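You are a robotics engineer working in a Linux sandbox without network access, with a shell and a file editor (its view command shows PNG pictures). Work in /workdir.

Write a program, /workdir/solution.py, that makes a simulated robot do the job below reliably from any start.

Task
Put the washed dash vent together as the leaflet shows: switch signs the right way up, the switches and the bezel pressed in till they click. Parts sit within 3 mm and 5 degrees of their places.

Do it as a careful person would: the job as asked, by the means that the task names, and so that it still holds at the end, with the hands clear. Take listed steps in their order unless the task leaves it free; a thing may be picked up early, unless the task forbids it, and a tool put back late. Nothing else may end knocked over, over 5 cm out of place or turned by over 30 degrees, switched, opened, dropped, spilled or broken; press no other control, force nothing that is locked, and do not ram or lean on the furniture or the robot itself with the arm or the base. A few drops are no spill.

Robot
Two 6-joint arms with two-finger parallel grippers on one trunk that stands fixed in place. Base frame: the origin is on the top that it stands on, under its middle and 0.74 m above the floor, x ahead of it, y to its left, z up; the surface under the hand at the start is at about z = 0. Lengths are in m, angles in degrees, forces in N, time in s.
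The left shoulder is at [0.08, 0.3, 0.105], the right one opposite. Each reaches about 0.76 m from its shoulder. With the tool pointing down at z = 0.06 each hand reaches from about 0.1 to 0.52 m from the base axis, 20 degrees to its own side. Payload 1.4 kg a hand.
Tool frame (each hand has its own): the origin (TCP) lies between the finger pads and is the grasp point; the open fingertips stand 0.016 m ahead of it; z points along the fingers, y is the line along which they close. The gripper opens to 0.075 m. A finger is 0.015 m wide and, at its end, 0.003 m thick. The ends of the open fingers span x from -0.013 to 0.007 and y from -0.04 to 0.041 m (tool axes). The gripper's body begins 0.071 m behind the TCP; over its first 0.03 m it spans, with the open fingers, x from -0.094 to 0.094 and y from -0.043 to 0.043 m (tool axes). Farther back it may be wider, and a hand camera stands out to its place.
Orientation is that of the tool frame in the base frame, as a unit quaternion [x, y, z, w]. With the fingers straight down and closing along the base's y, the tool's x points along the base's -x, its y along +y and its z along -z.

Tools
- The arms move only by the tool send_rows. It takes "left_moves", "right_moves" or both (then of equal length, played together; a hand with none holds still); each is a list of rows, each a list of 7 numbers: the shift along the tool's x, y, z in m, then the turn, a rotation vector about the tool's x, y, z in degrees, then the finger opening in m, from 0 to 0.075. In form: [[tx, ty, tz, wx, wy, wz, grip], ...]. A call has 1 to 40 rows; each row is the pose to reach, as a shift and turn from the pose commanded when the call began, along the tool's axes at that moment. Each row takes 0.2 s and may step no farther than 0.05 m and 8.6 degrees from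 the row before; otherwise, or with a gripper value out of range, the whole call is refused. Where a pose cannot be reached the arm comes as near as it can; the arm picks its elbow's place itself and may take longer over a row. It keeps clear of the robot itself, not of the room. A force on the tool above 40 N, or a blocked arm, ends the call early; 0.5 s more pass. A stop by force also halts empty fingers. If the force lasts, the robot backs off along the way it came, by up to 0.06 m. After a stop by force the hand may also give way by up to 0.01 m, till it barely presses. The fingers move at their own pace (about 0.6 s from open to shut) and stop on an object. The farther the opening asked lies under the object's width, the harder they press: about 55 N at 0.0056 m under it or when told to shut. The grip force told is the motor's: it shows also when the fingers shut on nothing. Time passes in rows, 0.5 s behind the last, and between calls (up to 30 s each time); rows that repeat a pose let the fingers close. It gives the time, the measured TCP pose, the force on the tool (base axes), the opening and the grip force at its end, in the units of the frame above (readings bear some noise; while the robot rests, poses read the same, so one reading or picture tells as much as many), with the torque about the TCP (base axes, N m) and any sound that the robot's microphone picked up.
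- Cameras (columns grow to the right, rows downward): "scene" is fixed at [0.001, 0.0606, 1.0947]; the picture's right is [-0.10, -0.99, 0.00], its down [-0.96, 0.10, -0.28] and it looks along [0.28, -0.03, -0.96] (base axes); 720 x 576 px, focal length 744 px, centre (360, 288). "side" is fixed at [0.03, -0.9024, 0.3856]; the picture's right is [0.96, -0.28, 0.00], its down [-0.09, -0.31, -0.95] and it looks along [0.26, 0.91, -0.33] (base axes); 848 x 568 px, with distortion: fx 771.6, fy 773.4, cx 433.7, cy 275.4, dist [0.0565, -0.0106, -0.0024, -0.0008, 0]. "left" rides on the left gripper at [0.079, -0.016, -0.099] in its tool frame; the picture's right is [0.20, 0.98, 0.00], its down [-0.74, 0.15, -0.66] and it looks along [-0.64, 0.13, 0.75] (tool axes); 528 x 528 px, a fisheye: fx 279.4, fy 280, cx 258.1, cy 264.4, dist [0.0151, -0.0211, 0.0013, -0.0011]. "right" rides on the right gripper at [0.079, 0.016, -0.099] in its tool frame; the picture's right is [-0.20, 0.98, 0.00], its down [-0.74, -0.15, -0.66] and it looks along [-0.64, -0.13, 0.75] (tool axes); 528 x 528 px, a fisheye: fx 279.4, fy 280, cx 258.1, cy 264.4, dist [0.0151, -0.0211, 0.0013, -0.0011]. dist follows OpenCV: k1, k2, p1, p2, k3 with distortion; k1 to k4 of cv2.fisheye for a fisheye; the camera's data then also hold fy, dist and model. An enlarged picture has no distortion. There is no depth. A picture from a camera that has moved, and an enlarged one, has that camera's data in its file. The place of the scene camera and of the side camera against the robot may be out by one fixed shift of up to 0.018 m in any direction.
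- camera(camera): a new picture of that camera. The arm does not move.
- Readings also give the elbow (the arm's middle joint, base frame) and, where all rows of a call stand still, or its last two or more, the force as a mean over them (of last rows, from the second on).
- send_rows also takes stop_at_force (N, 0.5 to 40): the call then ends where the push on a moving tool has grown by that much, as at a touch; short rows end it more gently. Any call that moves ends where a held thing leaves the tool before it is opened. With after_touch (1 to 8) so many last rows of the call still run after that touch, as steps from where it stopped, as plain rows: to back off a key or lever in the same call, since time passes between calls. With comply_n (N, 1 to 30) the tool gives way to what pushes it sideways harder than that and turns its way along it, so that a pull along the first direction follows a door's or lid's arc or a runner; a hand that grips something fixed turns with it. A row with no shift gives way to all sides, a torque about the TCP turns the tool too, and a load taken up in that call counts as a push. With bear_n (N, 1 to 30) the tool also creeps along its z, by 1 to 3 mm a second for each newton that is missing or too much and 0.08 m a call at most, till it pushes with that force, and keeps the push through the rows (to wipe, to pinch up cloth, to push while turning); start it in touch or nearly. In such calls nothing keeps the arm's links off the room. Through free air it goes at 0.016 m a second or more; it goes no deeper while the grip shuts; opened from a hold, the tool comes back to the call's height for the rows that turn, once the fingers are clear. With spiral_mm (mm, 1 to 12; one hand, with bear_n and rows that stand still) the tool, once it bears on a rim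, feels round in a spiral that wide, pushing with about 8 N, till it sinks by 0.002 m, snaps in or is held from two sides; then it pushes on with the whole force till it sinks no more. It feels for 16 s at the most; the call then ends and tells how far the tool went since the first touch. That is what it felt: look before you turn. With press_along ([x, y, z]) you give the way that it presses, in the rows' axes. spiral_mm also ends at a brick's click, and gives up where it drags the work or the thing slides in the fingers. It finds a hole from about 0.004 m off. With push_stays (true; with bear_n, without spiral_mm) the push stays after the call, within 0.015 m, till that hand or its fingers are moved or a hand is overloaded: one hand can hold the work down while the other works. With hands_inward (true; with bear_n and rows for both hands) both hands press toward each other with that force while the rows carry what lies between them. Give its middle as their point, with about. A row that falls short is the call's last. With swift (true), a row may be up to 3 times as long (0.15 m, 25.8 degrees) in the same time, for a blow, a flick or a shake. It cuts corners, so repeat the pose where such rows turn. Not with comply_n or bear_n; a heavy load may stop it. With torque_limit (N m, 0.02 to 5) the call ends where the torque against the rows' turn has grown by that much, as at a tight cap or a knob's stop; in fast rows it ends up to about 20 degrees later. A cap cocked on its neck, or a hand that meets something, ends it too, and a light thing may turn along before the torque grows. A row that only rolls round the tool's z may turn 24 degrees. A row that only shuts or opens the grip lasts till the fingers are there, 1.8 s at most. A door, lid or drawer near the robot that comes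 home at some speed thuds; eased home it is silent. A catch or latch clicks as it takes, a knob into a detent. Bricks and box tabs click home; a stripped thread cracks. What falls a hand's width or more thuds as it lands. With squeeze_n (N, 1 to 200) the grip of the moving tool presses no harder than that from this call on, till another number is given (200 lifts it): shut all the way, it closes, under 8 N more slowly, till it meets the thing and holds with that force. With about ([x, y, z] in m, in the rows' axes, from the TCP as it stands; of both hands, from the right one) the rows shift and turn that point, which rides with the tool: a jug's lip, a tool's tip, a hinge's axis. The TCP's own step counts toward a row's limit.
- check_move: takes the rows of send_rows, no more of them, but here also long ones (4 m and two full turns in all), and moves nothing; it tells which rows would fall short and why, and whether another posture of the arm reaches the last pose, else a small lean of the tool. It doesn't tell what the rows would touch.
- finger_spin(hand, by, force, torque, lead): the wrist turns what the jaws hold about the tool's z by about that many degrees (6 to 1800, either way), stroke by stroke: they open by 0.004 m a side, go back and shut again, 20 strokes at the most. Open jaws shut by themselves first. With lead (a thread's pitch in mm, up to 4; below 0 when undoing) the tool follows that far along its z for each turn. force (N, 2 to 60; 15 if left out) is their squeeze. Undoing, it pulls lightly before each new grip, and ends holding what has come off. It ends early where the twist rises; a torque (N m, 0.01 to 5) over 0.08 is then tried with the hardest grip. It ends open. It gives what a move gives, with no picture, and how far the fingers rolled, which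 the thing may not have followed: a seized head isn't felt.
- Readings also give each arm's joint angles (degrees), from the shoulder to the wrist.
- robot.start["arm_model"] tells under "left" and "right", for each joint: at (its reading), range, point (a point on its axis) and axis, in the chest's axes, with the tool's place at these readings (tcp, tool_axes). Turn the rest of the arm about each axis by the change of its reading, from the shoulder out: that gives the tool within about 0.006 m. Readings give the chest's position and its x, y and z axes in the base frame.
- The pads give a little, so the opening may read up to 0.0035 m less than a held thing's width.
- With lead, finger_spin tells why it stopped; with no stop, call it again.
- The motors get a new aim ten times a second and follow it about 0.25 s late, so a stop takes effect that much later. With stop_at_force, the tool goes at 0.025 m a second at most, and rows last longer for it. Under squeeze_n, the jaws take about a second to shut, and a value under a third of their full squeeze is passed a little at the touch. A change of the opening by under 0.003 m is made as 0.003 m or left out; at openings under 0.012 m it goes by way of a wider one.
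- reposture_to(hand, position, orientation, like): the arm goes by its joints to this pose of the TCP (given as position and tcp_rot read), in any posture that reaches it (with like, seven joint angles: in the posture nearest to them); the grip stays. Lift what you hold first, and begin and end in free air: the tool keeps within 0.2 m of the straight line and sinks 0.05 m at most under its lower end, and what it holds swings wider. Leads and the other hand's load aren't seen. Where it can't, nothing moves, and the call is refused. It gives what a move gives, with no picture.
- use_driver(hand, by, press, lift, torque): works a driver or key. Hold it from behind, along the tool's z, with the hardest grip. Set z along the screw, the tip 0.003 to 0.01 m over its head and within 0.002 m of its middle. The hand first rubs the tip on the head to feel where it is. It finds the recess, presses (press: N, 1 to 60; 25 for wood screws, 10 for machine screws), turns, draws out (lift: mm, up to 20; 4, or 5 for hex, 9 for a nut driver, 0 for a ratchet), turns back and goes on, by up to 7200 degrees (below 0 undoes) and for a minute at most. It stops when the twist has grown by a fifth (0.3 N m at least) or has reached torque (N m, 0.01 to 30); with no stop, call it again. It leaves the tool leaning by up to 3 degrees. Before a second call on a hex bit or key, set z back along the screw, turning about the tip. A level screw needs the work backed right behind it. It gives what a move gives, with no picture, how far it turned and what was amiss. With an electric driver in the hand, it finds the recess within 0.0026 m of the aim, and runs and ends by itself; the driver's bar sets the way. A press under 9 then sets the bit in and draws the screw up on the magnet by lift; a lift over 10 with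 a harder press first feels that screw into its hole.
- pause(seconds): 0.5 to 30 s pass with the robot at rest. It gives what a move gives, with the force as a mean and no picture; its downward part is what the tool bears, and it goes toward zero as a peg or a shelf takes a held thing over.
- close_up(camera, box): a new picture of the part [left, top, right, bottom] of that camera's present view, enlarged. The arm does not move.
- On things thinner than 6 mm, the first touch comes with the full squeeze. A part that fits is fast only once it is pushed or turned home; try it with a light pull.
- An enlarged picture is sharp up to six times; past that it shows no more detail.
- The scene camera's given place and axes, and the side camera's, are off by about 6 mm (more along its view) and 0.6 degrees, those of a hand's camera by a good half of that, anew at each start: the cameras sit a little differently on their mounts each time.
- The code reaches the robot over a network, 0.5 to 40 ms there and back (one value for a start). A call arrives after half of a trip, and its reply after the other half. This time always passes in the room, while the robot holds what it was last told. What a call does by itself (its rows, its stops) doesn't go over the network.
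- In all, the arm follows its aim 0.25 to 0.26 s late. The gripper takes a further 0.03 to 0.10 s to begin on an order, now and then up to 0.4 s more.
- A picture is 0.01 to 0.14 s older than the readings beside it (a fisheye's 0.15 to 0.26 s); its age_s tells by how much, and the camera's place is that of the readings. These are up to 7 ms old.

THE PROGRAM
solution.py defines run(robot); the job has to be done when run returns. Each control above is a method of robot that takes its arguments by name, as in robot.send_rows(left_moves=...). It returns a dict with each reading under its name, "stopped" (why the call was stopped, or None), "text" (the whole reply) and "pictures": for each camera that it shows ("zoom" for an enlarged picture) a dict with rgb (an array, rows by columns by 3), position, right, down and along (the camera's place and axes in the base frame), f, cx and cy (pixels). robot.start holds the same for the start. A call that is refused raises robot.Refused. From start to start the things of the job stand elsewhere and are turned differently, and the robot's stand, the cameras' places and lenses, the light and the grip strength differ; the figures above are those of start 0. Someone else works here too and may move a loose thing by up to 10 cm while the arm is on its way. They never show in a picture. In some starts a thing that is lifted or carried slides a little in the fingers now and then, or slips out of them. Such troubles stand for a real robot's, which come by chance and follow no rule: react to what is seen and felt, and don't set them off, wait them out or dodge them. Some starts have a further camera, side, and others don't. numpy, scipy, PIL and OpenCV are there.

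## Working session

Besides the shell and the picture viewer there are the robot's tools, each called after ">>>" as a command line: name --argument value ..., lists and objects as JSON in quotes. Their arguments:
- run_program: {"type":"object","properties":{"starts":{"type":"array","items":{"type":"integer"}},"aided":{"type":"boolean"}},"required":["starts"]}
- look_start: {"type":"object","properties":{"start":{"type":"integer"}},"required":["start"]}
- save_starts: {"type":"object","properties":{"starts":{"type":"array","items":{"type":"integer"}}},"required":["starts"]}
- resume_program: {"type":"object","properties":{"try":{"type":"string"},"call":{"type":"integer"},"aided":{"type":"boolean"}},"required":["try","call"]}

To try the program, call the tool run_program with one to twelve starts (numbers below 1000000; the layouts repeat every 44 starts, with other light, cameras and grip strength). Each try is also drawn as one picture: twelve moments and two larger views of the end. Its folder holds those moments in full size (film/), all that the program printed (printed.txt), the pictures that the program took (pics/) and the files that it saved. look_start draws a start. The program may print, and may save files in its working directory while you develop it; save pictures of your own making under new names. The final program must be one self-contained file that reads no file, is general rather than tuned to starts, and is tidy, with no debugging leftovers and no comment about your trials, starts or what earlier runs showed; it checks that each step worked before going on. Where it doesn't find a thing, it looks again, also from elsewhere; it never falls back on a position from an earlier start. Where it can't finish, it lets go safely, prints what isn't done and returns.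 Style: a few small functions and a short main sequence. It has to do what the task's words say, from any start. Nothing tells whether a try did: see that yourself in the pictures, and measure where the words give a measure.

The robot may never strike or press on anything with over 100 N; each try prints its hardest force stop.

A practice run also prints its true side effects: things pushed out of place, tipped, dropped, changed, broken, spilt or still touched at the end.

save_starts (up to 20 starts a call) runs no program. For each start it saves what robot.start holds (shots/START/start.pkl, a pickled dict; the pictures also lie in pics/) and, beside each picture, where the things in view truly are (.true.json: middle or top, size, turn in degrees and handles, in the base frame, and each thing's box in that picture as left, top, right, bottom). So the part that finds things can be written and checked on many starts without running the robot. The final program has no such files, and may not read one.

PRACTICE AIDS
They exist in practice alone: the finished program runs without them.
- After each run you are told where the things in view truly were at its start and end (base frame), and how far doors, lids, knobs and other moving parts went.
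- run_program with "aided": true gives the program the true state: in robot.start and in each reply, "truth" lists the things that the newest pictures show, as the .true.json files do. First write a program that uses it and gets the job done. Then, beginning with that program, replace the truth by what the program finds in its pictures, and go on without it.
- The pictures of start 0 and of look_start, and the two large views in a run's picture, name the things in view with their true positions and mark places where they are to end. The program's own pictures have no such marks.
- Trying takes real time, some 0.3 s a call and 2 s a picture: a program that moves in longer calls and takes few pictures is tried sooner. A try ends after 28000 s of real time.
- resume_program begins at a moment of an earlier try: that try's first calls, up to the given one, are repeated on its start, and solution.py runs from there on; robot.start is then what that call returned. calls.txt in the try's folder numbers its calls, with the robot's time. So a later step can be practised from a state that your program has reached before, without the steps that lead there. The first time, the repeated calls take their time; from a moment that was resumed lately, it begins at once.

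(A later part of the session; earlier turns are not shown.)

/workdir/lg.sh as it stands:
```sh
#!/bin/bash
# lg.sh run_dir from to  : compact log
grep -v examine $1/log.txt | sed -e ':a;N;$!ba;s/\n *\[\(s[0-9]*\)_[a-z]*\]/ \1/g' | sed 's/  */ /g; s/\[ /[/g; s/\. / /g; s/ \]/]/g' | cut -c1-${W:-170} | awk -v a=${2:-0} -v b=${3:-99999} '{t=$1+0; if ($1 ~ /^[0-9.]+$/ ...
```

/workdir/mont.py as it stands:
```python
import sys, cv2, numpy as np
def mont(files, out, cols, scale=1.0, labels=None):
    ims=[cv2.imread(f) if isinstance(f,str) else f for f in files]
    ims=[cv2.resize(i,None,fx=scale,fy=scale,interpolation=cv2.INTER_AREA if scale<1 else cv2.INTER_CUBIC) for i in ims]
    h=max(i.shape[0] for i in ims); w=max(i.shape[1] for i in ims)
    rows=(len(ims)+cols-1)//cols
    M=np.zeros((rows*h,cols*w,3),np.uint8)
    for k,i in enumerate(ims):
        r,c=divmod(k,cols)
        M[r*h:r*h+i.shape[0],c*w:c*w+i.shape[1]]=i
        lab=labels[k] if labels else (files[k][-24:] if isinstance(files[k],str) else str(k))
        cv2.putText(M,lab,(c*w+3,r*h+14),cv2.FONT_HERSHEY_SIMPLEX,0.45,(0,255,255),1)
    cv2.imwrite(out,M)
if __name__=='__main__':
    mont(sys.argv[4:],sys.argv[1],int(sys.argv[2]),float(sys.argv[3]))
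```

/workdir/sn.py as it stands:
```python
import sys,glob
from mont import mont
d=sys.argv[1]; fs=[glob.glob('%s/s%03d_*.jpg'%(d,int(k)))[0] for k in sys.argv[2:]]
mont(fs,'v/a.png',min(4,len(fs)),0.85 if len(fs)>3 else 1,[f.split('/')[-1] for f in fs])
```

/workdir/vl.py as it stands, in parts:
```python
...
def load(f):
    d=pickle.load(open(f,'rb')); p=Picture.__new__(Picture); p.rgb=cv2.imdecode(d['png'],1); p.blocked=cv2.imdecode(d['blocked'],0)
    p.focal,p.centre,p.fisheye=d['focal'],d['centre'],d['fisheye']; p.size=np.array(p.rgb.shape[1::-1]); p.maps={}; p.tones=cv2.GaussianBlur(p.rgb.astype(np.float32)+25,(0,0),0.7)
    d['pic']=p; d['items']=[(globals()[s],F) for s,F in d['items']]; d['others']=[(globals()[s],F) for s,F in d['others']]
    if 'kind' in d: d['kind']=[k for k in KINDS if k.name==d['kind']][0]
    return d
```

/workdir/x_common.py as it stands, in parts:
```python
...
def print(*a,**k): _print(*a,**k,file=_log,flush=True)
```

```bash
cd /workdir; W=200 ./lg.sh runs/029_start0 1522 1570 | grep -vE 'locate|register'; W=200 ./lg.sh runs/029_start0 784 805 | grep -vE 'locate|register'; python3 - <<'EOF'
import glob,pickle,numpy as np
for s in range(6):
    last={}
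    for f in sorted(glob.glob('/workdir/runs/029_start%d/s*_inspect.pkl'%s)):
        d=pickle.load(open(f,'rb'))
        if d['kind']=='bezel': break
        for t in d['truth']:
            if 'centre' in t and 'vane' in t['name']:
                c=(np.array(t['centre'])*1000-d['W']).round()
                if abs(c[0])<50 and abs(c[1])<150: last.setdefault((t['name'][:2],round(c[0]/23),round(c[1]/19.2+0.3)),[]).append(t['tilt'])
    print(s,{k:v for k,v in last.items() if max(v)>1})
EOF
python3 sn.py runs/029_start0 74 238 240 241 242 243
```

```text
1522.9 done 14 real 1326
1522.9 state 1046
1525.2 sight any 0.92 0.87 first 0.92 0.87
1525.2 sight bezel 0.92 0.87 500 [-0 0 0.2 0 -0 0] TRUE [142 14 9.] err [0.4 -0.2 -0.4] tilt 0/0 yaw -89 s235
1525.2 pick bezel left [142.4 13.8 17.1] width 46.0 tool z [1.8 0 -9.8] (0, 0)
1529.5 sight bezel 0.91 0.89 500 [0.2 -0.1 0 0 0.1 -0] TRUE [142 14 9.] err [0.6 -0.3 -0.3] tilt 0/0 yaw -89 s236
1531.5 reach [0.3 -0.8 -1.5 0.1 0.1 -0.1]
1531.5 sight bezel 0.87 0.85 500 [0.2 -0.3 0.5 0.1 -0 0.1] TRUE [142 14 9.] err [0.8 -0.6 0.2] tilt 0/0 yaw -89 s237
1533.0 reach [0.7 0.2 -0.1 0.1 0 0]
1534.5 closed 45.3 of 46.0
1537.2 hold 0.83 0.75 500 [0.6 0 0.1 -0 -0.1 0] op 45.3 TRUE [141 14 52.] err [0.4 1.2 -0.3] tilt 1/0 yaw -89 s238
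1537.2 seat bezel left [0 0 85.] tool z [1.7 -0 -9.9]
1539.7 hold 0.75 0.72 500 [0.1 0 -0 0 0.1 0.1] op 45.3 TRUE [4 -1 99.] err [-0.2 -0.1 0.5] tilt 1/0 yaw -90 s239
1539.7 aim off [3.9 -1.2 22.8 -0.1 0.7 -0.5]
1541.3 reach [-0.2 1.2 1.8 -0.5 0.4 -0.1]
1542.3 reach [0 1 2.3 -0.3 0.3 -0]
1543.2 reach [0.7 0.9 2.2 -0.4 0.4 0]
1549.5 hold 0.77 0.73 500 [0 0 -0 0 -0.1 -0] op 45.3 TRUE [-1 0 83.] err [0.5 0.6 0] tilt 0/0 yaw -90 s240
1549.5 aim off [-0.9 -0.2 6.7 0.2 0.2 -0.3]
1551.3 hold 0.77 0.71 500 [-0.1 -0.1 -0 -0.1 -0 -0.1] op 45.3 TRUE [0 0 68.] err [0.8 0.4 0.8] tilt 0/0 yaw -90 s241
1551.3 aim off [-0.2 0.8 -8.2 -0 0.2 -0]
1552.5 hold 0.76 0.72 500 [-0 0.1 0 0 -0 0] op 45.3 TRUE [0 0 67.] err [-0.3 0.7 -0.1] tilt 0/0 yaw -90 s242
1552.5 aim off [-0.8 0.1 -0.6 -0.1 0.1 -0]
1564.2 inspect bezel seat 0.00 0.00 0 [-0 0 0 -0 0 -0.] astray 0.00 0.00 0 [-0 0 4 -0 0 -0.] TRUE [-1 0 75.] err [1 0 -8.] tilt 8/0 yaw -90 s243
 784.9 sight thumbwheel 0.78 0.70 176 [-0.8 -1.8 0 -0.3 -0.2 0.1] TRUE [-145 -284 15.] err [-0.5 0.2 1.4] tilt 0/0 yaw -21 s113
 786.4 reach [2.8 1.5 -7.7 -0.3 -0.1 -0]
 787.3 reach [2.1 0.9 -6.9 -0.2 -0.1 0.4]
 788.3 reach [2.8 1 -6.6 -0.2 -0.1 0.3]
 788.3 sight thumbwheel 0.83 0.77 162 [-0 0.1 -0.2 -0.1 0.1 -0.2] TRUE [-145 -284 15.] err [-0.5 0.3 1.2] tilt 0/0 yaw -21 s114
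 789.3 reach [12.4 1 -23.2 -0 0 -0]
 791.0 reach [15.9 0.9 -27 -0 -0.1 0]
 792.8 reach [16.1 1.2 -28 0.2 -0.3 -0.2]
 793.7 closed 0.0 of 9.0
 794.6 SETBACK Setback('the right hand missed the thumbwheel') [('install', 1764), ('advance', 1729), ('pick', 1559), ('close_on', 1521)]
 803.6 SETBACK Setback('the right arm fell short (None)') [('visit', 1287), ('park', 1283), ('go', 1279), ('travel', 836)]
0 {('sh', 0, 5): [26, 26, 26, 0, 0, 0, 0, 0, 0, 0, 0, 0, 0, 0, 0, 0, 0, 0], ('sl', 0, -3): [8, 8, 8, 8, 8, 8, 8, 8, 8, 8]}
1 {('sl', 0, 4): [8, 8, 8, 8, 8, 8, 8, 8, 8, 8, 8, 8], ('sl', 0, -3): [8, 8, 8, 8, 8, 8, 8, 8, 8, 8, 8], ('lo', 1, -3): [7, 0, 0, 0, 0, 0, 0, 0]}
2 {}
3 {('sl', 0, 4): [0, 0, 0, 0, 0, 8, 8, 8], ('lo', 1, 4): [14, 14, 14, 0, 0, 0], ('lo', 2, 4): [30, 30, 30]}
4 {('sl', 0, 4): [7, 0, 0, 0, 0, 0, 0, 0, 0, 0, 0, 0]}
5 {('sl', 0, 4): [8, 8, 8, 8, 8, 8, 8, 8, 8, 8, 8]}
```

View /workdir/v/a.png

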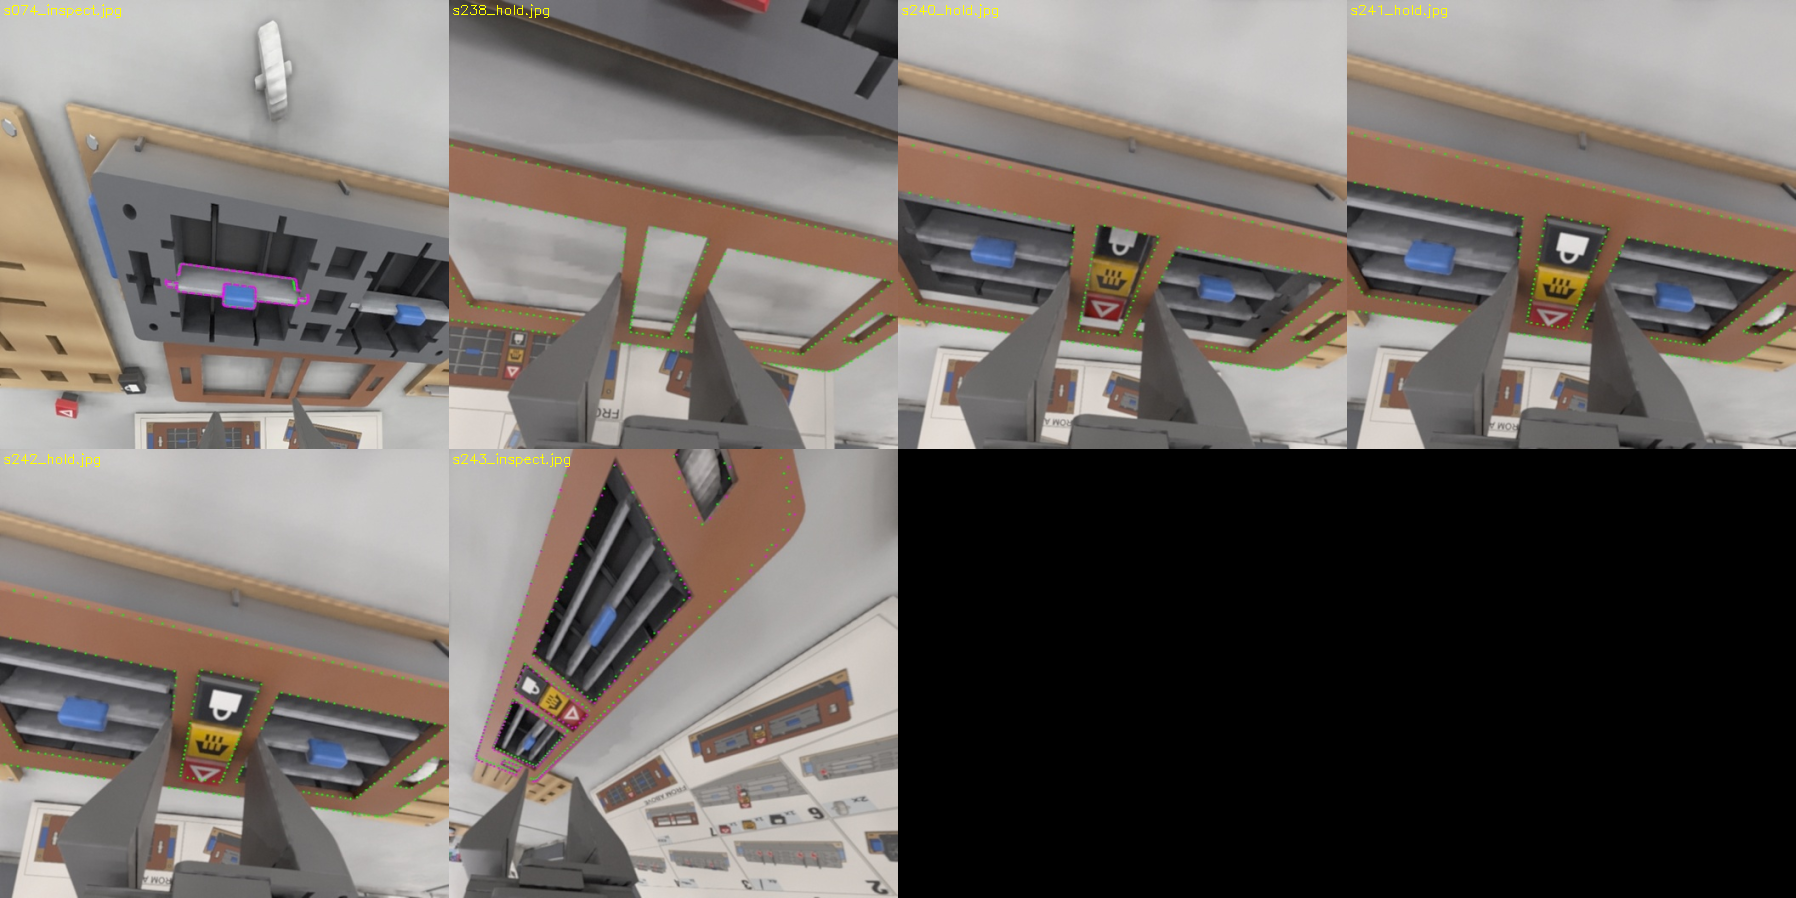

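```bash
cd /workdir && wc -l src/*.py && cat src/a_math.py src/b_shape.py src/c_parts.py
```

```text
   85 src/a_math.py
  128 src/b_shape.py
  223 src/c_parts.py
  179 src/d_vision.py
   65 src/e_kin.py
  184 src/f_arm.py
   77 src/g_ground.py
  153 src/h_plan.py
  132 src/i_survey.py
  144 src/j_bench.py
  117 src/k_seeing.py
  196 src/l_skills.py
  116 src/m_main.py
 1799 total
"""Assembles the dash vent as its leaflet shows.

Lengths are in mm and angles in degrees; a pose is a 4 x 4 matrix. Parts are found by fitting their
edges in pictures. The hand cameras guide every grasp and every placing, and check each result.
"""
import contextlib
import functools
import itertools

import cv2
import numpy as np
from numpy.linalg import inv, norm
from scipy.spatial import ConvexHull
from scipy.spatial.transform import Rotation


# ---------------------------------------------------------------- poses

def pose(origin=(0, 0, 0), axes=np.eye(3)):
    result = np.zeros(np.broadcast_shapes(np.shape(origin)[:-1], np.shape(axes)[:-2]) + (4, 4))
    result[..., :3, :3], result[..., :3, 3], result[..., 3, 3] = axes, origin, 1
    return result


def rotation(vectors):
    """The matrices of rotation vectors."""
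    return Rotation.from_rotvec(np.radians(vectors).reshape(-1, 3)).as_matrix().reshape(np.shape(vectors) + (3,))


def shift(x=0.0, y=0.0, z=0.0):
    return pose((x, y, z))


def turn(x=0.0, y=0.0, z=0.0):
    return pose(axes=rotation((x, y, z)))


def yaws(angles):
    """Turns about z."""
    return pose(axes=rotation(np.outer(angles, (0, 0, 1))))


def twist(steps):
    """The poses of shifts with rotation vectors."""
    steps = np.asarray(steps, float)
    return pose(steps[..., :3], rotation(steps[..., 3:]))


def gap(start, end):
    """The shift and rotation vector from one pose to another, in the axes of the first."""
    step = inv(start) @ end
    turned = Rotation.from_matrix(step[..., :3, :3].reshape(-1, 3, 3)).as_rotvec(degrees=True)
    return np.concatenate([step[..., :3, 3], turned.reshape(step.shape[:-2] + (3,))], axis=-1)


def place(frame, points):
    """Where points of a frame lie; with many frames, all the points for each of them."""
    origin = frame[:3, 3] if frame.ndim == 2 else frame[..., None, :3, 3]
    return np.asarray(points, float) @ np.swapaxes(frame[..., :3, :3], -1, -2) + origin


def upright(frame):
    """A pose, set level on the table."""
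    return shift(*frame[:2, 3]) @ turn(z=np.degrees(np.arctan2(frame[1, 0], frame[0, 0])))


def unit(vectors):
    return vectors / (norm(vectors, axis=-1, keepdims=True) + 1e-12)


def carry(frame):
    """The matrix that tells a small shift and turn in the axes of this pose."""
    back = frame[:3, :3].T
    lever = np.radians(np.cross(np.eye(3), frame[:3, 3])).T
    return np.block([[back, back @ lever], [np.zeros((3, 3)), back]])


def spread(*sizes):
    """The covariance of independent errors of these sizes."""
    return np.diag(np.square(np.array(sizes, float)))


def told_in(frame, doubt):
    """The covariance of a small shift and turn, told in the axes of this pose."""
    return carry(frame) @ doubt @ carry(frame).T

# ---------------------------------------------------------------- shapes

class Block:
    """A convex solid."""

    def __init__(self, corners):
        hull = ConvexHull(corners)
        self.corners = hull.points[hull.vertices]
        self.planes = np.unique(hull.equations.round(5), axis=0)
        self.edges, self.rings = [], []
        for face, (simplex, others) in enumerate(zip(hull.simplices, hull.neighbors)):
            for skipped, other in enumerate(others):
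                one, two = hull.equations[face, :3], hull.equations[other, :3]
                if other > face and one @ two < 0.9999:
                    self.edges.append((*hull.points[np.delete(simplex, skipped)], one, two))

    def depth(self, points):
        return -(points @ self.planes[:, :3].T + self.planes[:, 3]).max(axis=1)

    def hides(self, points, eye):
        start = points @ self.planes[:, :3].T + self.planes[:, 3] + 0.05
        slope = (eye - points) @ self.planes[:, :3].T + 1e-9
        crossing = -start / slope
        enter = np.where(slope < 0, crossing, 0).max(axis=1)
        return np.maximum(enter, 0) < np.where(slope > 0, crossing, 1).min(axis=1)


class Plate:
    """A flat top with holes, seen from above. Outlines are lists of (x, y)."""

    def __init__(self, outline, holes, top, bottom):
        self.top, self.bottom, self.low = top, bottom, np.min(outline, axis=0) - 1
        self.corners = np.array([(x, y, z) for x, y in outline for z in (top, bottom)])
        self.solid = np.zeros(self.cell(np.max(outline, axis=0) + 1)[::-1], np.uint8)
        self.rings = [np.c_[ring, np.full(len(ring), top)] for ring in [outline] + holes]
        self.edges, up = [], np.array([0, 0, 1.0])
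        for number, ring in enumerate([outline] + holes):
            cv2.fillPoly(self.solid, [self.cell(np.array(ring))], 1 if number == 0 else 2)
            self.edges += [(np.r_[a, top], np.r_[b, top], up, up) for a, b in zip(ring, np.roll(ring, -1, axis=0))]

    def cell(self, points):
        return np.round((points - self.low) * 4).astype(np.int32)

    def under(self, points):
        """What lies under each point: 0 nothing, 1 the plate, 2 a hole in it."""
        column, row = np.clip(self.cell(points[:, :2]), 0, np.array(self.solid.shape[::-1]) - 1).T
        return self.solid[row, column]

    def depth(self, points):
        return np.full(len(points), -np.inf)

    def pierced(self, points):
        """Whether any of the points lies well inside it."""
        solid = np.all([self.under(points + corner) == 1 for corner in box(4, 4, 0)], axis=0)
        return (solid & (points[:, 2] < self.top - 3)).any()

    def hides(self, points, eye):
        part = (self.top - points[:, 2]) / (eye[2] - points[:, 2] + 1e-9)
        crossed = self.under(points + part[:, None] * (eye - points))
        return (points[:, 2] < self.top - 0.05) & ((crossed == 1) | (crossed == 0) & (self.under(points) > 0))


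class Shape:
    """Solids, with points spaced along their edges."""

    def __init__(self, *solids, spacing=1.0):
        self.solids, rows = solids, []
        self.corners = np.vstack([solid.corners for solid in solids])
        for solid in solids:
            for start, end, one, two in solid.edges:
                count = max(1, round(norm(end - start) / spacing))
                points = start + np.outer((np.arange(count) + 0.5) / count, end - start)
                for other in solids:
                    if other is not solid:
                        points = points[other.depth(points) < -0.02]
                rows += [np.r_[point, unit(end - start), one, two] for point in points]
        self.points, self.along, self.one, self.two = np.hsplit(np.array(rows).reshape(-1, 12), 4)
        self.sharp = (self.one * self.two).sum(axis=1) < 0.6
        self.sharp |= (self.one == self.two).all(axis=1)

    def hides(self, points, eye):
        return np.any([solid.hides(points, eye) for solid in self.solids], axis=0)

    def showing(self, eye):
        """Which edge points show from that place."""
        sight = unit(eye - self.points)
        one, two = (sight * self.one).sum(axis=1) > 0.02, (sight * self.two).sum(axis=1) > 0.02
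        seen = np.flatnonzero((one ^ two) | (one & two & self.sharp))
        return seen[~self.hides(self.points[seen], eye)]


def box(x, y, z):
    """Corners of a box; a side is given by its two ends or, about zero, by its length."""
    return np.array(list(itertools.product(*[(-s / 2, s / 2) if np.isscalar(s) else s for s in (x, y, z)])), float)


def around(points, margin):
    """The corners of a box that holds these points with a margin."""
    return box(*zip(points.min(axis=0) - margin, points.max(axis=0) + margin))


def oblong(x, y, size_x, size_y, radius=0.0):
    arc = np.radians(np.linspace(0, 90, 5 if radius else 1))
    ring = []
    for quarter, (sign_x, sign_y) in enumerate(((1, 1), (-1, 1), (-1, -1), (1, -1))):
        middle = np.array([x + sign_x * (size_x / 2 - radius), y + sign_y * (size_y / 2 - radius)])
        ring += [middle + radius * np.array([np.cos(a), np.sin(a)]) for a in arc + quarter * np.pi / 2]
    return ring


def circle(x, y, radius, sides=12):
    return [np.array([x + radius * np.cos(a), y + radius * np.sin(a)]) for a in np.arange(sides) * 2 * np.pi / sides]


def notched(x, y, size_x, size_y, notches_x, depth_x, notches_y, depth_y, width):
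    """An oblong with notches that run out along x (at the given y) and along y (at the given x)."""
    ring = []
    for sign in (1, -1):
        for half, other, notches, depth, order in ((size_x / 2, size_y / 2, notches_x, depth_x, 1),
                                                   (size_y / 2, size_x / 2, notches_y, depth_y, -1)):
            side = [(half, -other)]
            for at in notches:
                side += [(half, at - width / 2), (half + depth, at - width / 2),
                         (half + depth, at + width / 2), (half, at + width / 2)]
            ring += [np.array([x, y]) + sign * np.array((a, b) if order == 1 else (-b, a)) for a, b in side]
    return ring


# ---------------------------------------------------------------- the vent
# The work frame lies on the table under the housing's middle, with y along the housing.

TOP, RACK_TOP = 68.0, 12.0


def unseen(corners):
    block = Block(corners)
    block.edges = []
    return block


def housing_top():
    holes = [oblong(x, 0, 18, 22) for x in (-27, 0, 27)]
    for side in (1, -1):
        holes += [notched(0, side * 67, 76, 86, (-19, 19), 8, (-23, 0, 23), 7, 4.6),
                  notched(0, side * 131, 34, 11, (), 0, (0,), 5, 5.6),
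                  circle(36, side * 131, 3.35), circle(-36, side * 131, 3.35)]
    return Plate(oblong(0, 0, 100, 294, 6), holes, TOP, 0)


def racks():
    pockets = [oblong(165, y, 19, 23) for y in (-327, -275, -223)] + [oblong(115, y, 26, 10.4) for y in (-300, -250)]
    return [Plate(oblong(60, 275, 210, 116, 3), [oblong(x, 275, 5.4, 85.2) for x in (44, 108)], RACK_TOP, 0),
            Plate(oblong(69.8, -275, 244.4, 160, 3), pockets, RACK_TOP, 0)]


HOUSING = Shape(housing_top(), spacing=1.5)
RACKS = Shape(*racks(), spacing=2)
FIXTURES = Shape(*HOUSING.solids, *RACKS.solids, Plate(oblong(0, 0, 116, 339.6, 2), [], 7, 0),
                 unseen(box(99, 293, (0, TOP - 0.3))), unseen(box(50, 335, (0, 27))), spacing=2)

SURROUNDS = Shape(*HOUSING.solids, *RACKS.solids, unseen(box(116, 340, (0, 7))), unseen(box((500, 540), 1800, (0, 1000))),
                  *(unseen(box(50, (side * 147, side * 168), (0, 27))) for side in (1, -1)))
TRUNK = Shape(unseen(box((-300, 12), 44, (0, 1000))),
              *(unseen([(x, y, z) for x, y in circle(*ring) for z in (0, top)])
                for *ring, top in ((0, 0, 52, 50), (0, 0, 40, 110), (60, 300, 40, 150), (60, -300, 40, 150))),
              *(unseen(box((24, 96), (y - 100, y + 100), (0, 2))) for y in (300, -300)))
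LEAFLET = Shape(Plate(oblong(150, 0, 300, 423), [], 0, -3), spacing=4)
LEANING = turn(y=-60)
LEAFLET_STAND = Shape(*(unseen(box((x - 3, 200), 425, (0, 12 + min(x + 10, 150) * 1.74))) for x in range(0, 150, 10)))


def bevelled(x, y, low, high, bevel):
    sizes = np.array([x, y, high - low]) - 2 * bevel * (1 - np.eye(3))
    return Block(np.vstack([box(*size) for size in sizes]) + (0, 0, (low + high) / 2))


def vane(length, height, span, *knob):
    """A vane along x, with its origin on the middle of its upper edge and a tab at each end."""
    return Shape(bevelled(length, 4, -height, 0, 0.9), Block(box(span, 3.6, (13 - height, 21 - height))), *knob)


def drum(sides, *sizes):
    """A round body along y, from the radius and the length of each of its steps."""
    return Block([(x, y, z) for radius, length in sizes for y in (-length / 2, length / 2) for x, z in circle(0, 0, radius, sides)])


def bezel():
    holes = [oblong(0, 0, 79.6, 27.5)]
    for side in (1, -1):
        holes += [oblong(0, side * 67, 73.4, 87.9), oblong(0, side * 131, 30.2, 12.6)]
    return Shape(Plate(oblong(0, 0, 110, 302, 8), holes, 0, -17), spacing=2)


def switch(*sign):
    """A switch, with its origin on its cap and x up its sign. Each outline of the sign is given by its left half."""
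    outlines = [half + [(x, -y) for x, y in half[::-1] if y] for half in sign]
    return Shape(Block(np.vstack([box(24, 26, (-12, -1.5)), box(22, 24, (-12, 0))])), Block(box(17.2, 21.2, (-28, -11))),
                 *(Plate(outline, [], 0.05, 0) for outline in outlines), spacing=0.8)


SHORT_VANE = vane(73.6, 23, 90)
LONG_VANE = vane(83.6, 25, 98)
SLIDER_VANE = Shape(bevelled(21.6, 8, -7.5, 6.5, 1.1), *LONG_VANE.solids)
WHEEL = Shape(drum(24, (14.9, 7.4), (14.1, 9)), drum(12, (2.4, 18.4)), spacing=0.8)
HAZARD = switch([(8.3, 0), (-7.35, 9.5)], [(2.95, 0), (-4.8, 5.1)])
DEMISTER = switch([(7.4, 5.85), (-2.45, 9.4), (-2.45, 4.45), (2.9, 4.45), (2.9, 2.45), (-2.45, 2.45), (-2.45, 1), (2.9, 1)],
                  [(-3.1, 1), (-8.1, 1)])
LOCK = switch([(8, 0), (7.3, 2), (5.3, 3.5), (2.6, 4.05), (1.7, 4.05), (1.7, 6.2), (-7.75, 6.2)],
              [(6.5, 0), (5.9, 1.3), (4.3, 2.25), (1.7, 2.5)])
BEZEL = bezel()


# ---------------------------------------------------------------- the hand, in its tool frame

PINCH = 11.0    # parts are gripped this far ahead of the TCP, 5 mm short of the fingertips


def fingers(opening):
    """Both fingers, as blocks between sections (z, x from, x to, inner face, outer face)."""
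    sections = (16, -4.8, 6.1, 0, 2.9), (-11.4, -25.5, 6.3, 0, 7.5), (-50, -61.7, 8, 3.2, 22.1)
    return [np.vstack([box((x0, x1), side * (opening / 2 + np.array([inner, outer])), (z, z))
                       for z, x0, x1, inner, outer in pair]) for side in (1, -1) for pair in zip(sections, sections[1:])]


def palm(opening):
    return box((-94, 14), 2 * max(45, opening / 2 + 28), (-95, -50))


def hand_body(opening):
    """The gripper's slide, its motor, the camera and the camera's stalk."""
    return [palm(opening), box((-76, -12), 62, (-175, -95)), box((74, 106), 66, (-126, -95)), box((-12, 80), 40, (-135, -108))]


@functools.cache
def hand_shape(opening):
    return Shape(*map(unseen, fingers(opening) + [palm(opening)]))


@functools.cache
def hand_points(opening):
    """Points along the edges of the fingers, and of the rest of the hand."""
    return [np.vstack([np.vstack([corners, Shape(Block(corners), spacing=spacing).points]) for corners in blocks])
            for blocks, spacing in ((fingers(opening), 6), (hand_body(opening), 25))]


# ---------------------------------------------------------------- the kinds of parts

GRIP = np.dtype([("pose", float, (4, 4)), ("width", float), ("price", float), ("seats", bool), ("floor", bool)])
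FROM_ABOVE, ALL_ROUND = range(-50, 51, 10), range(0, 360, 10)
FROM_BOTH_FACES = [*range(-40, 41, 10), *range(140, 221, 10)]
ONE_WAY, EITHER_WAY, EVERY_WAY, ACROSS = yaws([0]), yaws((0, 180)), yaws(ALL_ROUND), turn(z=90)


def grips(at, across, width, pitches, short=0.0, price=0.0, seats=False, floor=False):
    """Poses of the tool that close along a part's axis, on a point or that far short of it. Some can seat the part."""
    axis = {"x": turn(z=90), "y": np.eye(4), "z": turn(x=90)}[across]
    return np.array([(shift(*at) @ axis @ turn(y=180 + pitch) @ turn(z=flip) @ shift(z=-PINCH - short), width, price, seats, floor)
                     for pitch in pitches for flip in (0, 180)], GRIP)


def resting(shape, tilt):
    """The pose of a shape that lies on the table, so tilted, with its middle over the origin."""
    corners = place(tilt, shape.corners)
    return shift(*-(corners.max(axis=0) + corners.min(axis=0))[:2] / 2, -corners[:, 2].min()) @ tilt


class Kind:
    """What is known of a kind of part.

    tint bounds its first solid's colour against the table's: brightness, red over green, green over blue.
    tilts are the ways it can lie, of which the first so many are steady, and homes its places in the racks.
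    twins are the turns that leave it as it is, and guises those that leave its outline so.
    travel is how far it goes down from the mouth of its place; push is the opening of the fingers that press it home.
    """

    def __init__(self, name, shape, tint, tilts, steady, homes, grip_sets, travel, twins=EITHER_WAY, guises=ONE_WAY, push=None):
        self.name, self.shape, self.tint, self.homes = name, shape, np.array(tint), homes
        self.travel, self.twins, self.guises, self.push = travel, np.array(twins), guises, push
        self.rests, self.grips = np.array([resting(shape, tilt) for tilt in tilts]), np.concatenate(grip_sets)
        self.steady = (self.rests[:steady, None] @ self.twins[:2]).reshape(-1, 4, 4)
        self.radius = norm(shape.corners[:, :2], axis=1).max()
        self.yaws = yaws(np.arange(0, 360, min(10, 250 / self.radius)))
        self.fitting = {}

    def matches(self, tints):
        return ((tints > self.tint[0]) & (tints < self.tint[1])).all(axis=-1)


def vane_kind(name, shape, tint, lying, homes, height, travel, *grip_sets):
    edge_grips = [grips((x, 0, -height / 2), "z", height, FROM_BOTH_FACES, 3, 0.5, floor=True) for x in (-28, 28)]
    end_grips = [grips((x, 0, -5.5), "y", 4, FROM_ABOVE, price=1.5) for x in (-28, 28)]
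    return Kind(name, shape, tint, [turn(x=lying), turn()], 1, [shift(*home) @ ACROSS for home in homes],
                [*grip_sets, *edge_grips, *end_grips], travel)


def switch_kind(name, shape, tint, pocket):
    tilts = [turn(), turn(x=76), turn(x=-76), turn(y=76), turn(y=-76), turn(x=180)]
    grip_sets = [grips((0, 0, -4.5), "y", 26, FROM_ABOVE, seats=True), grips((0, 0, -5.5), "y", 26, range(60, 301, 10)),
                 grips((0, 0, -5.5), "x", 24, ALL_ROUND), grips((0, 0, -22), "x", 17.2, range(130, 231, 10), price=0.5)]
    return Kind(name, shape, tint, tilts, 6, [shift(165, pocket, 30)], grip_sets, 15, ONE_WAY, yaws((0, 90, 180, 270)), push=0)


DARK, PALE = ((-1.9, -0.12, -0.14), (-0.6, 0.12, 0.1)), ((-0.5, -0.07, -0.1), (0.6, 0.07, 0.07))
BLADE_GRIPS = grips((0, 0, -5.5), "y", 4, FROM_ABOVE, seats=True)
SHORT = vane_kind("short vane", SHORT_VANE, DARK, 90, [(x, -275, 27) for x in (-30, 2, 34, 66)], 23, 35.2, BLADE_GRIPS)
LONG = vane_kind("long vane", LONG_VANE, PALE, 90, [(x, 275, 29) for x in (-20, 12, 76, 140)], 25, 7.5, BLADE_GRIPS)
SLIDER = vane_kind("slider vane", SLIDER_VANE, ((-1.1, -0.7, -0.9), (0.1, -0.12, -0.25)), 83, [(x, 275, 29) for x in (44, 108)], 25, 7.5,
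                   grips((0, 0, 0), "y", 8, FROM_ABOVE, seats=True), grips((0, 0, -9.25), "z", 31.5, FROM_BOTH_FACES, 2, 1, floor=True))
THUMBWHEEL = Kind("thumbwheel", WHEEL, PALE, [turn(), turn(x=64), turn(x=90)], 1, [shift(115, y, 19) for y in (-300, -250)],
                  [grips((0, 0, 0), "y", 9, ALL_ROUND, 9.5, seats=True), grips((0, 0, 0), "x", 29.6, ALL_ROUND, price=1)], 21,
                  [turn(y=roll) @ way for roll in ALL_ROUND for way in EITHER_WAY])
HAZARD_SWITCH = switch_kind("hazard switch", HAZARD, ((-1.5, 0.75, -0.4), (-0.1, 1.9, 0.08)), -275)
DEMISTER_SWITCH = switch_kind("demister switch", DEMISTER, ((-1.1, 0.1, 0.66), (0, 0.42, 2.4)), -327)
LOCK_SWITCH = switch_kind("lock switch", LOCK, DARK, -223)
FRONT = Kind("bezel", BEZEL, ((-1.3, 0.3, 0), (-0.1, 0.8, 0.45)), [turn()], 1, [],
             [grips((0, 0, 0), "y", 46, range(-40, 41, 10), seats=True)], 9.5, push=33)
KINDS = [FRONT, SLIDER, HAZARD_SWITCH, DEMISTER_SWITCH, SHORT, LOCK_SWITCH, LONG, THUMBWHEEL]


class Part:
    """A part and where it was last seen. It is sighted once it is known which way it lies, and seated once it is home."""

    def __init__(self, kind, frame):
        self.kind, self.shape, self.frame, self.score = kind, kind.shape, frame, 0.0
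        self.sighted, self.seated, self.tries = False, False, 0

    def corners(self):
        return place(self.frame, self.shape.corners)

    def middle(self):
        return self.corners().mean(axis=0)

    def holds(self, point):
        """Whether a point lies in the part, or nearly."""
        return any(solid.depth(place(inv(self.frame), [point]))[0] > -5 for solid in self.shape.solids)

    def at_home(self):
        return any(norm((self.frame - home)[:3, 3]) < 3 for home in self.kind.homes)

    def on_housing(self):
        return (abs(self.middle()[:2]) < (50, 147)).all()

    def is_near(self, frame, distance, angle):
        offs = gap(frame @ self.kind.twins, self.frame)
        return norm(offs[0, :3]) < distance and norm(offs[:, 3:], axis=1).min() < angle

    def move(self, frame):
        """Takes the part to be at a pose, or at the twin of it that is nearest to where it was."""
        twins = frame @ self.kind.twins
        self.frame = twins[norm(gap(self.frame, twins)[:, 3:], axis=1).argmin()]
```

```bash
cd /workdir && cat src/k_seeing.py src/m_main.py
```

```text
# ---------------------------------------------------------------- looking closely

class Glance:
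    """An enlarged picture of a hand's camera, in which a part is sought up to that many mm from where it was."""

    def __init__(self, bench, arm, part, margin):
        self.picture, self.kind = arm.look(around(part.corners(), margin + 5)), part.kind
        if part.on_housing() and not bench.holder(part):
            bench.register(arm, self.picture)
        self.back, self.seated = inv(arm.eye()), [other for other in bench.parts if other.seated]
        self.hiding = bench.hiding(arm, part) + [(HOUSING if part.on_housing() else FIXTURES, self.back)]
        self.scale = self.picture.focal[0] / norm(place(self.back, part.middle()))

    def seek(self, guesses, reach, doubt, tries=4):
        """The best fit within reach mm of the guessed poses, with its pose in the work frame."""
        fit = search_edges(self.picture, self.kind.shape, self.back @ guesses, reach * self.scale, doubt, self.hiding,
                           tries=tries, possible=self.possible)
        fit = right_way_round(self.picture, self.kind, fit, self.hiding)
        fit.frame = inv(self.back) @ fit.frame
        return fit

    def possible(self, fit):
        """Whether the part would be clear of the housing and of the other parts there."""
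        points = place(inv(self.back) @ fit.frame, self.kind.shape.points)
        return not (HOUSING.solids[0].pierced(points) or any(other.holds(points.mean(axis=0)) for other in self.seated))


def right_way_round(picture, kind, fit, hiding=()):
    """A fit, or a turn of it that has the same outline and suits the sign better."""
    fits = [fit_edges(picture, kind.shape, fit.frame @ guise, spread(*[1] * 6), hiding, (4, 2)) for guise in kind.guises]
    len(fits) > 1 and note("  guises %.2f |" % fit.score, " ".join("%.2f" % one.score for one in fits))
    return best(fits) if best(fits).score > max(fits[0].score, fit.score) + 0.05 else fit


def sight(bench, arm, part, off):
    """Finds a part again with a hand's camera. It may lie that many mm from where it was seen."""
    glance, axes = Glance(bench, arm, part, off), pose(axes=part.frame[:3, :3])
    holder = bench.holder(part)
    raised, play = holder or part.on_housing(), 0.7 if part.at_home() else off
    doubt = told_in(axes, spread(play, play, *((off, 5, 5) if raised else (0.6, 2.5, 2.5)), play)) + 4 * arm.doubt_at(part.frame)
    fit = glance.seek(part.frame @ inv(axes) @ yaws(np.array((0, -0.6, 0.6)) * play) @ axes, off, doubt)
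    if off > 5 and not raised and (fit.score < 0.7 or not part.sighted):
        anyhow = glance.seek(lying_at(part.kind, part.middle()), off, spread(5, 5, 5, 8, 8, 8), tries=14)
        note("  sight any %.2f %.2f" % (anyhow.support, anyhow.least), "first %.2f %.2f" % (fit.support, fit.least))
        fit = anyhow if anyhow.score > fit.score + (0.12 if part.sighted else 0.02) else fit
    note("  sight", part.kind.name, "%.2f %.2f" % (fit.support, fit.least), fit.count, np.r_[(fit.frame - part.frame)[:3, 3], gap(part.frame, fit.frame)[3:]], vs(part, fit.frame))
    snap("sight", glance.picture, [(part.shape, glance.back @ fit.frame)], glance.hiding, back=glance.back, guess=part.frame, off=off, kind=part.kind.name)
    if fit.score < 0.35:
        if not raised:
            bench.forget(part)
        raise Setback(f"the {part.kind.name} is not where it was")
    turned = part.sighted and not part.is_near(fit.frame, np.inf, 25)
    part.move(fit.frame)
    part.sighted = True
    if turned:
        if holder:
            holder.hold["pose"], holder.play = inv(part.frame) @ holder.tool(), 3
        raise Setback(f"the {part.kind.name} doesn't lie as it did")


def check_hold(arm, picture=None):
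    """Finds how a part lies in the fingers: as it did, unless it has plainly slid."""
    kind, back, play = arm.load.kind, inv(arm.mount), arm.play
    in_tool, pinched = inv(arm.hold["pose"]), shift(z=-PINCH) @ inv(arm.hold["pose"])
    picture = picture or arm.look(around(place(arm.tool() @ in_tool, kind.shape.corners), 12))
    scale = picture.focal[0] / norm((back @ in_tool)[:3, 3])
    doubt = told_in(pinched, spread(play, 0.4, play, 1.2, 1.7 * play, 0.8))
    fit = search_edges(picture, kind.shape, [back @ in_tool], play * scale, doubt, scale=3 if play > 1 else 1, tries=2)
    if fit.score < 0.7:
        guesses = [back @ shift(z=PINCH) @ turn(y=slid) @ pinched for slid in range(-42, 43, 6)]
        slid = search_edges(picture, kind.shape, guesses, 18 * scale, told_in(pinched, spread(6, 0.5, 6, 3, 5, 1)), tries=6)
        note("  hold wider %.2f %.2f" % (slid.support, slid.least), slid.count, "first %.2f %.2f" % (fit.support, fit.least))
        fit = slid if slid.score > max(fit.score + 0.15, 0.62) else fit
    fit = right_way_round(picture, kind, fit)
    note("  hold %.2f %.2f" % (fit.support, fit.least), fit.count, gap(np.eye(4), shift(z=-PINCH) @ arm.mount @ fit.frame @ inv(pinched)), "op %.1f" % arm.opening, vs(arm.load, arm.eye() @ fit.frame))
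    snap("hold", picture, [(kind.shape, fit.frame)], mount=arm.mount, taken=inv(in_tool), eye=arm.eye(), kind=kind.name)
    if fit.score > 0.45:
        arm.hold["pose"], arm.play = inv(arm.mount @ fit.frame), 0.4 if fit.score > 0.65 else play
        if norm(gap(back @ in_tool, fit.frame)[3:]) > 25:
            raise Setback(f"the {kind.name} doesn't lie in the fingers as it should")


def aim_at(bench, arm, goal):
    """Looks at the held part and the housing together; tells how far the part is from a pose."""
    corners = place(np.array([goal, arm.tool() @ inv(arm.hold["pose"])]), arm.load.shape.corners).reshape(-1, 3)
    picture = arm.look(around(np.vstack([corners, goal[:3, 3] + box(70, 70, 0)]), 8))
    check_hold(arm, picture)
    bench.register(arm, picture)
    note("  aim off", gap(goal, arm.tool() @ inv(arm.hold["pose"])))
    return gap(goal, arm.tool() @ inv(arm.hold["pose"]))


def caught_at(kind, seat):
    """Poses in which a part may be caught on its way into its seat."""
    return np.array([shift(z=up) @ seat @ turn(x=roll) @ turn(y=pitch) for up in np.arange(4, kind.travel + 12, 8)
                     for roll in (0, 20, -20) for pitch in (0, 6, -6, 14, -14, 24, -24)])


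def inspect(bench, part, seat):
    """Looks at a part on the housing, from several sides if need be, and tells whether it is in its seat."""
    for _ in range(3):
        arm = bench.overlook(bench.arms, pose(part.frame[:3, 3], seat[:3, :3]), yaws((70, 90, 110, 250, 270, 290)), STEEP)
        glance = Glance(bench, arm, part, 25)
        fit = glance.seek(seat[None], 0.5, spread(0.7, 0.5, 0.7, 3, 1, 0.7) + arm.doubt_at(seat), tries=1)
        guesses = np.vstack([caught_at(part.kind, seat), lying_at(part.kind, part.middle())])
        astray = glance.seek(guesses, 15, spread(4, 4, 4, 10, 6, 6), tries=14)
        note("  inspect", part.kind.name, "seat %.2f %.2f" % (fit.support, fit.least), fit.count, gap(seat, fit.frame), "astray %.2f %.2f" % (astray.support, astray.least), astray.count, gap(seat, astray.frame), vs(part, seat))
        snap("inspect", glance.picture, [(part.shape, glance.back @ one.frame) for one in (fit, astray)], glance.hiding, back=glance.back, seat=seat, kind=part.kind.name)
        if fit.support < 0.6 and astray.score > max(fit.support + 0.1, 0.6):
            fit = astray
        if fit.support > 0.52:
            part.move(fit.frame)
            return part.is_near(seat, 3.5, 10)
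        arm.shunned.append(arm.joints)
    bench.forget(part)
    raise Setback(f"the {part.kind.name} is not to be seen on the housing")

# ---------------------------------------------------------------- the job

JOB = [*((SHORT, shift(0, y, 42.8)) for y in (86, 48, -48, -86)),
       *((SLIDER, shift(0, y, 72.5) @ ACROSS) for y in (67, -67)),
       *((LONG, shift(x, y, 72.5) @ ACROSS) for y in (67, -67) for x in (23, -23)),
       *((THUMBWHEEL, shift(0, y, 62)) for y in (131, -131)),
       (HAZARD_SWITCH, shift(27, 0, 81)), (DEMISTER_SWITCH, shift(0, 0, 81)), (LOCK_SWITCH, shift(-27, 0, 81)),
       (FRONT, shift(z=75.5))]


def calibrate(bench, arm):
    """Finds a hand's camera on its hand, and the arm's errors over the housing."""
    for x, y in ((0, 160), (-20, 0)):
        bench.overlook([arm], shift(x, arm.sign * y, TOP + 20))


def next_step(bench, part, seat):
    ground, grips = bench.ground(part), part.kind.grips
    if holder := bench.holder(part):
        grips = np.append(grips, holder.hold)
        starts = np.full((2, len(grips)), np.inf)
        starts[bench.arms.index(holder), -1] = 0
    else:
        starts = efforts(bench.arms, ground, part.shape, part.frame[None], grips, SKEWED)[:, 0]
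    return plan(bench.arms, ground, part, grips, starts, shift(z=part.kind.travel) @ seat @ part.kind.twins)


def advance(bench, part, seat):
    """Takes a part one step nearer to its seat."""
    if not (part.sighted or part.on_housing() or bench.holder(part)):
        sight(bench, bench.overlook(bench.arms, shift(*part.middle())), part, 12)
    step = next_step(bench, part, seat)
    if step.arm.load is not part:
        pick(bench, step.arm, part, step.grip)
    elif step.action == "table":
        put_down(bench, step.arm, step.frame)
    elif step.action == "hand":
        hand_over(bench, step.arm, step.frame, step.next_grip)
    else:
        fit_in(bench, step.arm, seat, step.frame)


def is_home(bench, part, seat):
    """Whether a part is seen in its seat and, if it is one that clicks, has been pressed till it did."""
    return (part.on_housing() and not bench.holder(part) and inspect(bench, part, seat)
            and (part.kind.push is None or press_home(bench, part, seat)))


def choose(bench, wanted):
    """The part to go on with: one that is under way, else the least tried of the kind that is wanted first."""
    for part in bench.loose(wanted[0]):
        if bench.holder(part) or part.on_housing():
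            return part
    if bench.stale or not bench.loose(wanted[0]):
        bench.survey(wanted)
    return min(bench.loose(wanted[0]), key=lambda part: (part.tries, -part.score))


def install(bench, steps):
    """Does the first of these steps."""
    part, seat = choose(bench, [kind for kind, _ in steps]), steps[0][1]
    part.tries += 1
    if part.tries % 4 == 0 and bench.holder(part):
        set_aside(bench, bench.holder(part))
    for _ in range(8):
        if is_home(bench, part, seat):
            part.frame, part.seated = seat, True
            return
        advance(bench, part, seat)
    raise Setback(f"the {part.kind.name} doesn't get to its place")


def withdraw(bench, arm):
    """Takes a hand clear of what it was at, and finds out whether it still holds its part."""
    arm.send([arm.aim])
    if (part := arm.load) and not holds(arm, arm.hold):
        let_go(arm, arm.tool() @ inv(arm.hold["pose"]))
        if not part.on_housing():
            bench.forget(part)
    if not arm.load and bench.other(arm).load and norm((arm.tool() - bench.other(arm).tool())[:3, 3]) < 100:
        back_off(arm)
    if (room := bench.ground().clearance(place(arm.tool(), bulk(arm)), MARGIN)) < MARGIN:
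        rise(arm, min(MARGIN + 10 - room, 60))


def persist(bench, action, *arguments, tries=4):
    """Does something, and after each setback again in another posture; tells whether it got done."""
    for arm in bench.arms:
        arm.shunned.clear()
    for _ in range(tries):
        try:
            action(bench, *arguments)
            return True
        except Exception as trouble:
            note("SETBACK", repr(trouble), [(one.name, one.lineno) for one in traceback.extract_tb(trouble.__traceback__)[-4:]])
            print("setback:", trouble)
        arm, posture = bench.latest
        arm.shunned.append(posture)
        for arm in bench.arms:
                withdraw(bench, arm)
    return False


def run(robot):
    bench, steps = Bench(robot), list(JOB)
    for arm in bench.arms:
        persist(bench, calibrate, arm)
    while steps and persist(bench, install, steps, tries=12):
        steps.pop(0)
    for arm in bench.arms:
        if arm.load:
            persist(bench, set_aside, arm)
        persist(bench, Bench.park, arm)
    print("not done: " + ", ".join(kind.name for kind, _ in steps) if steps else "the vent is put together")
```

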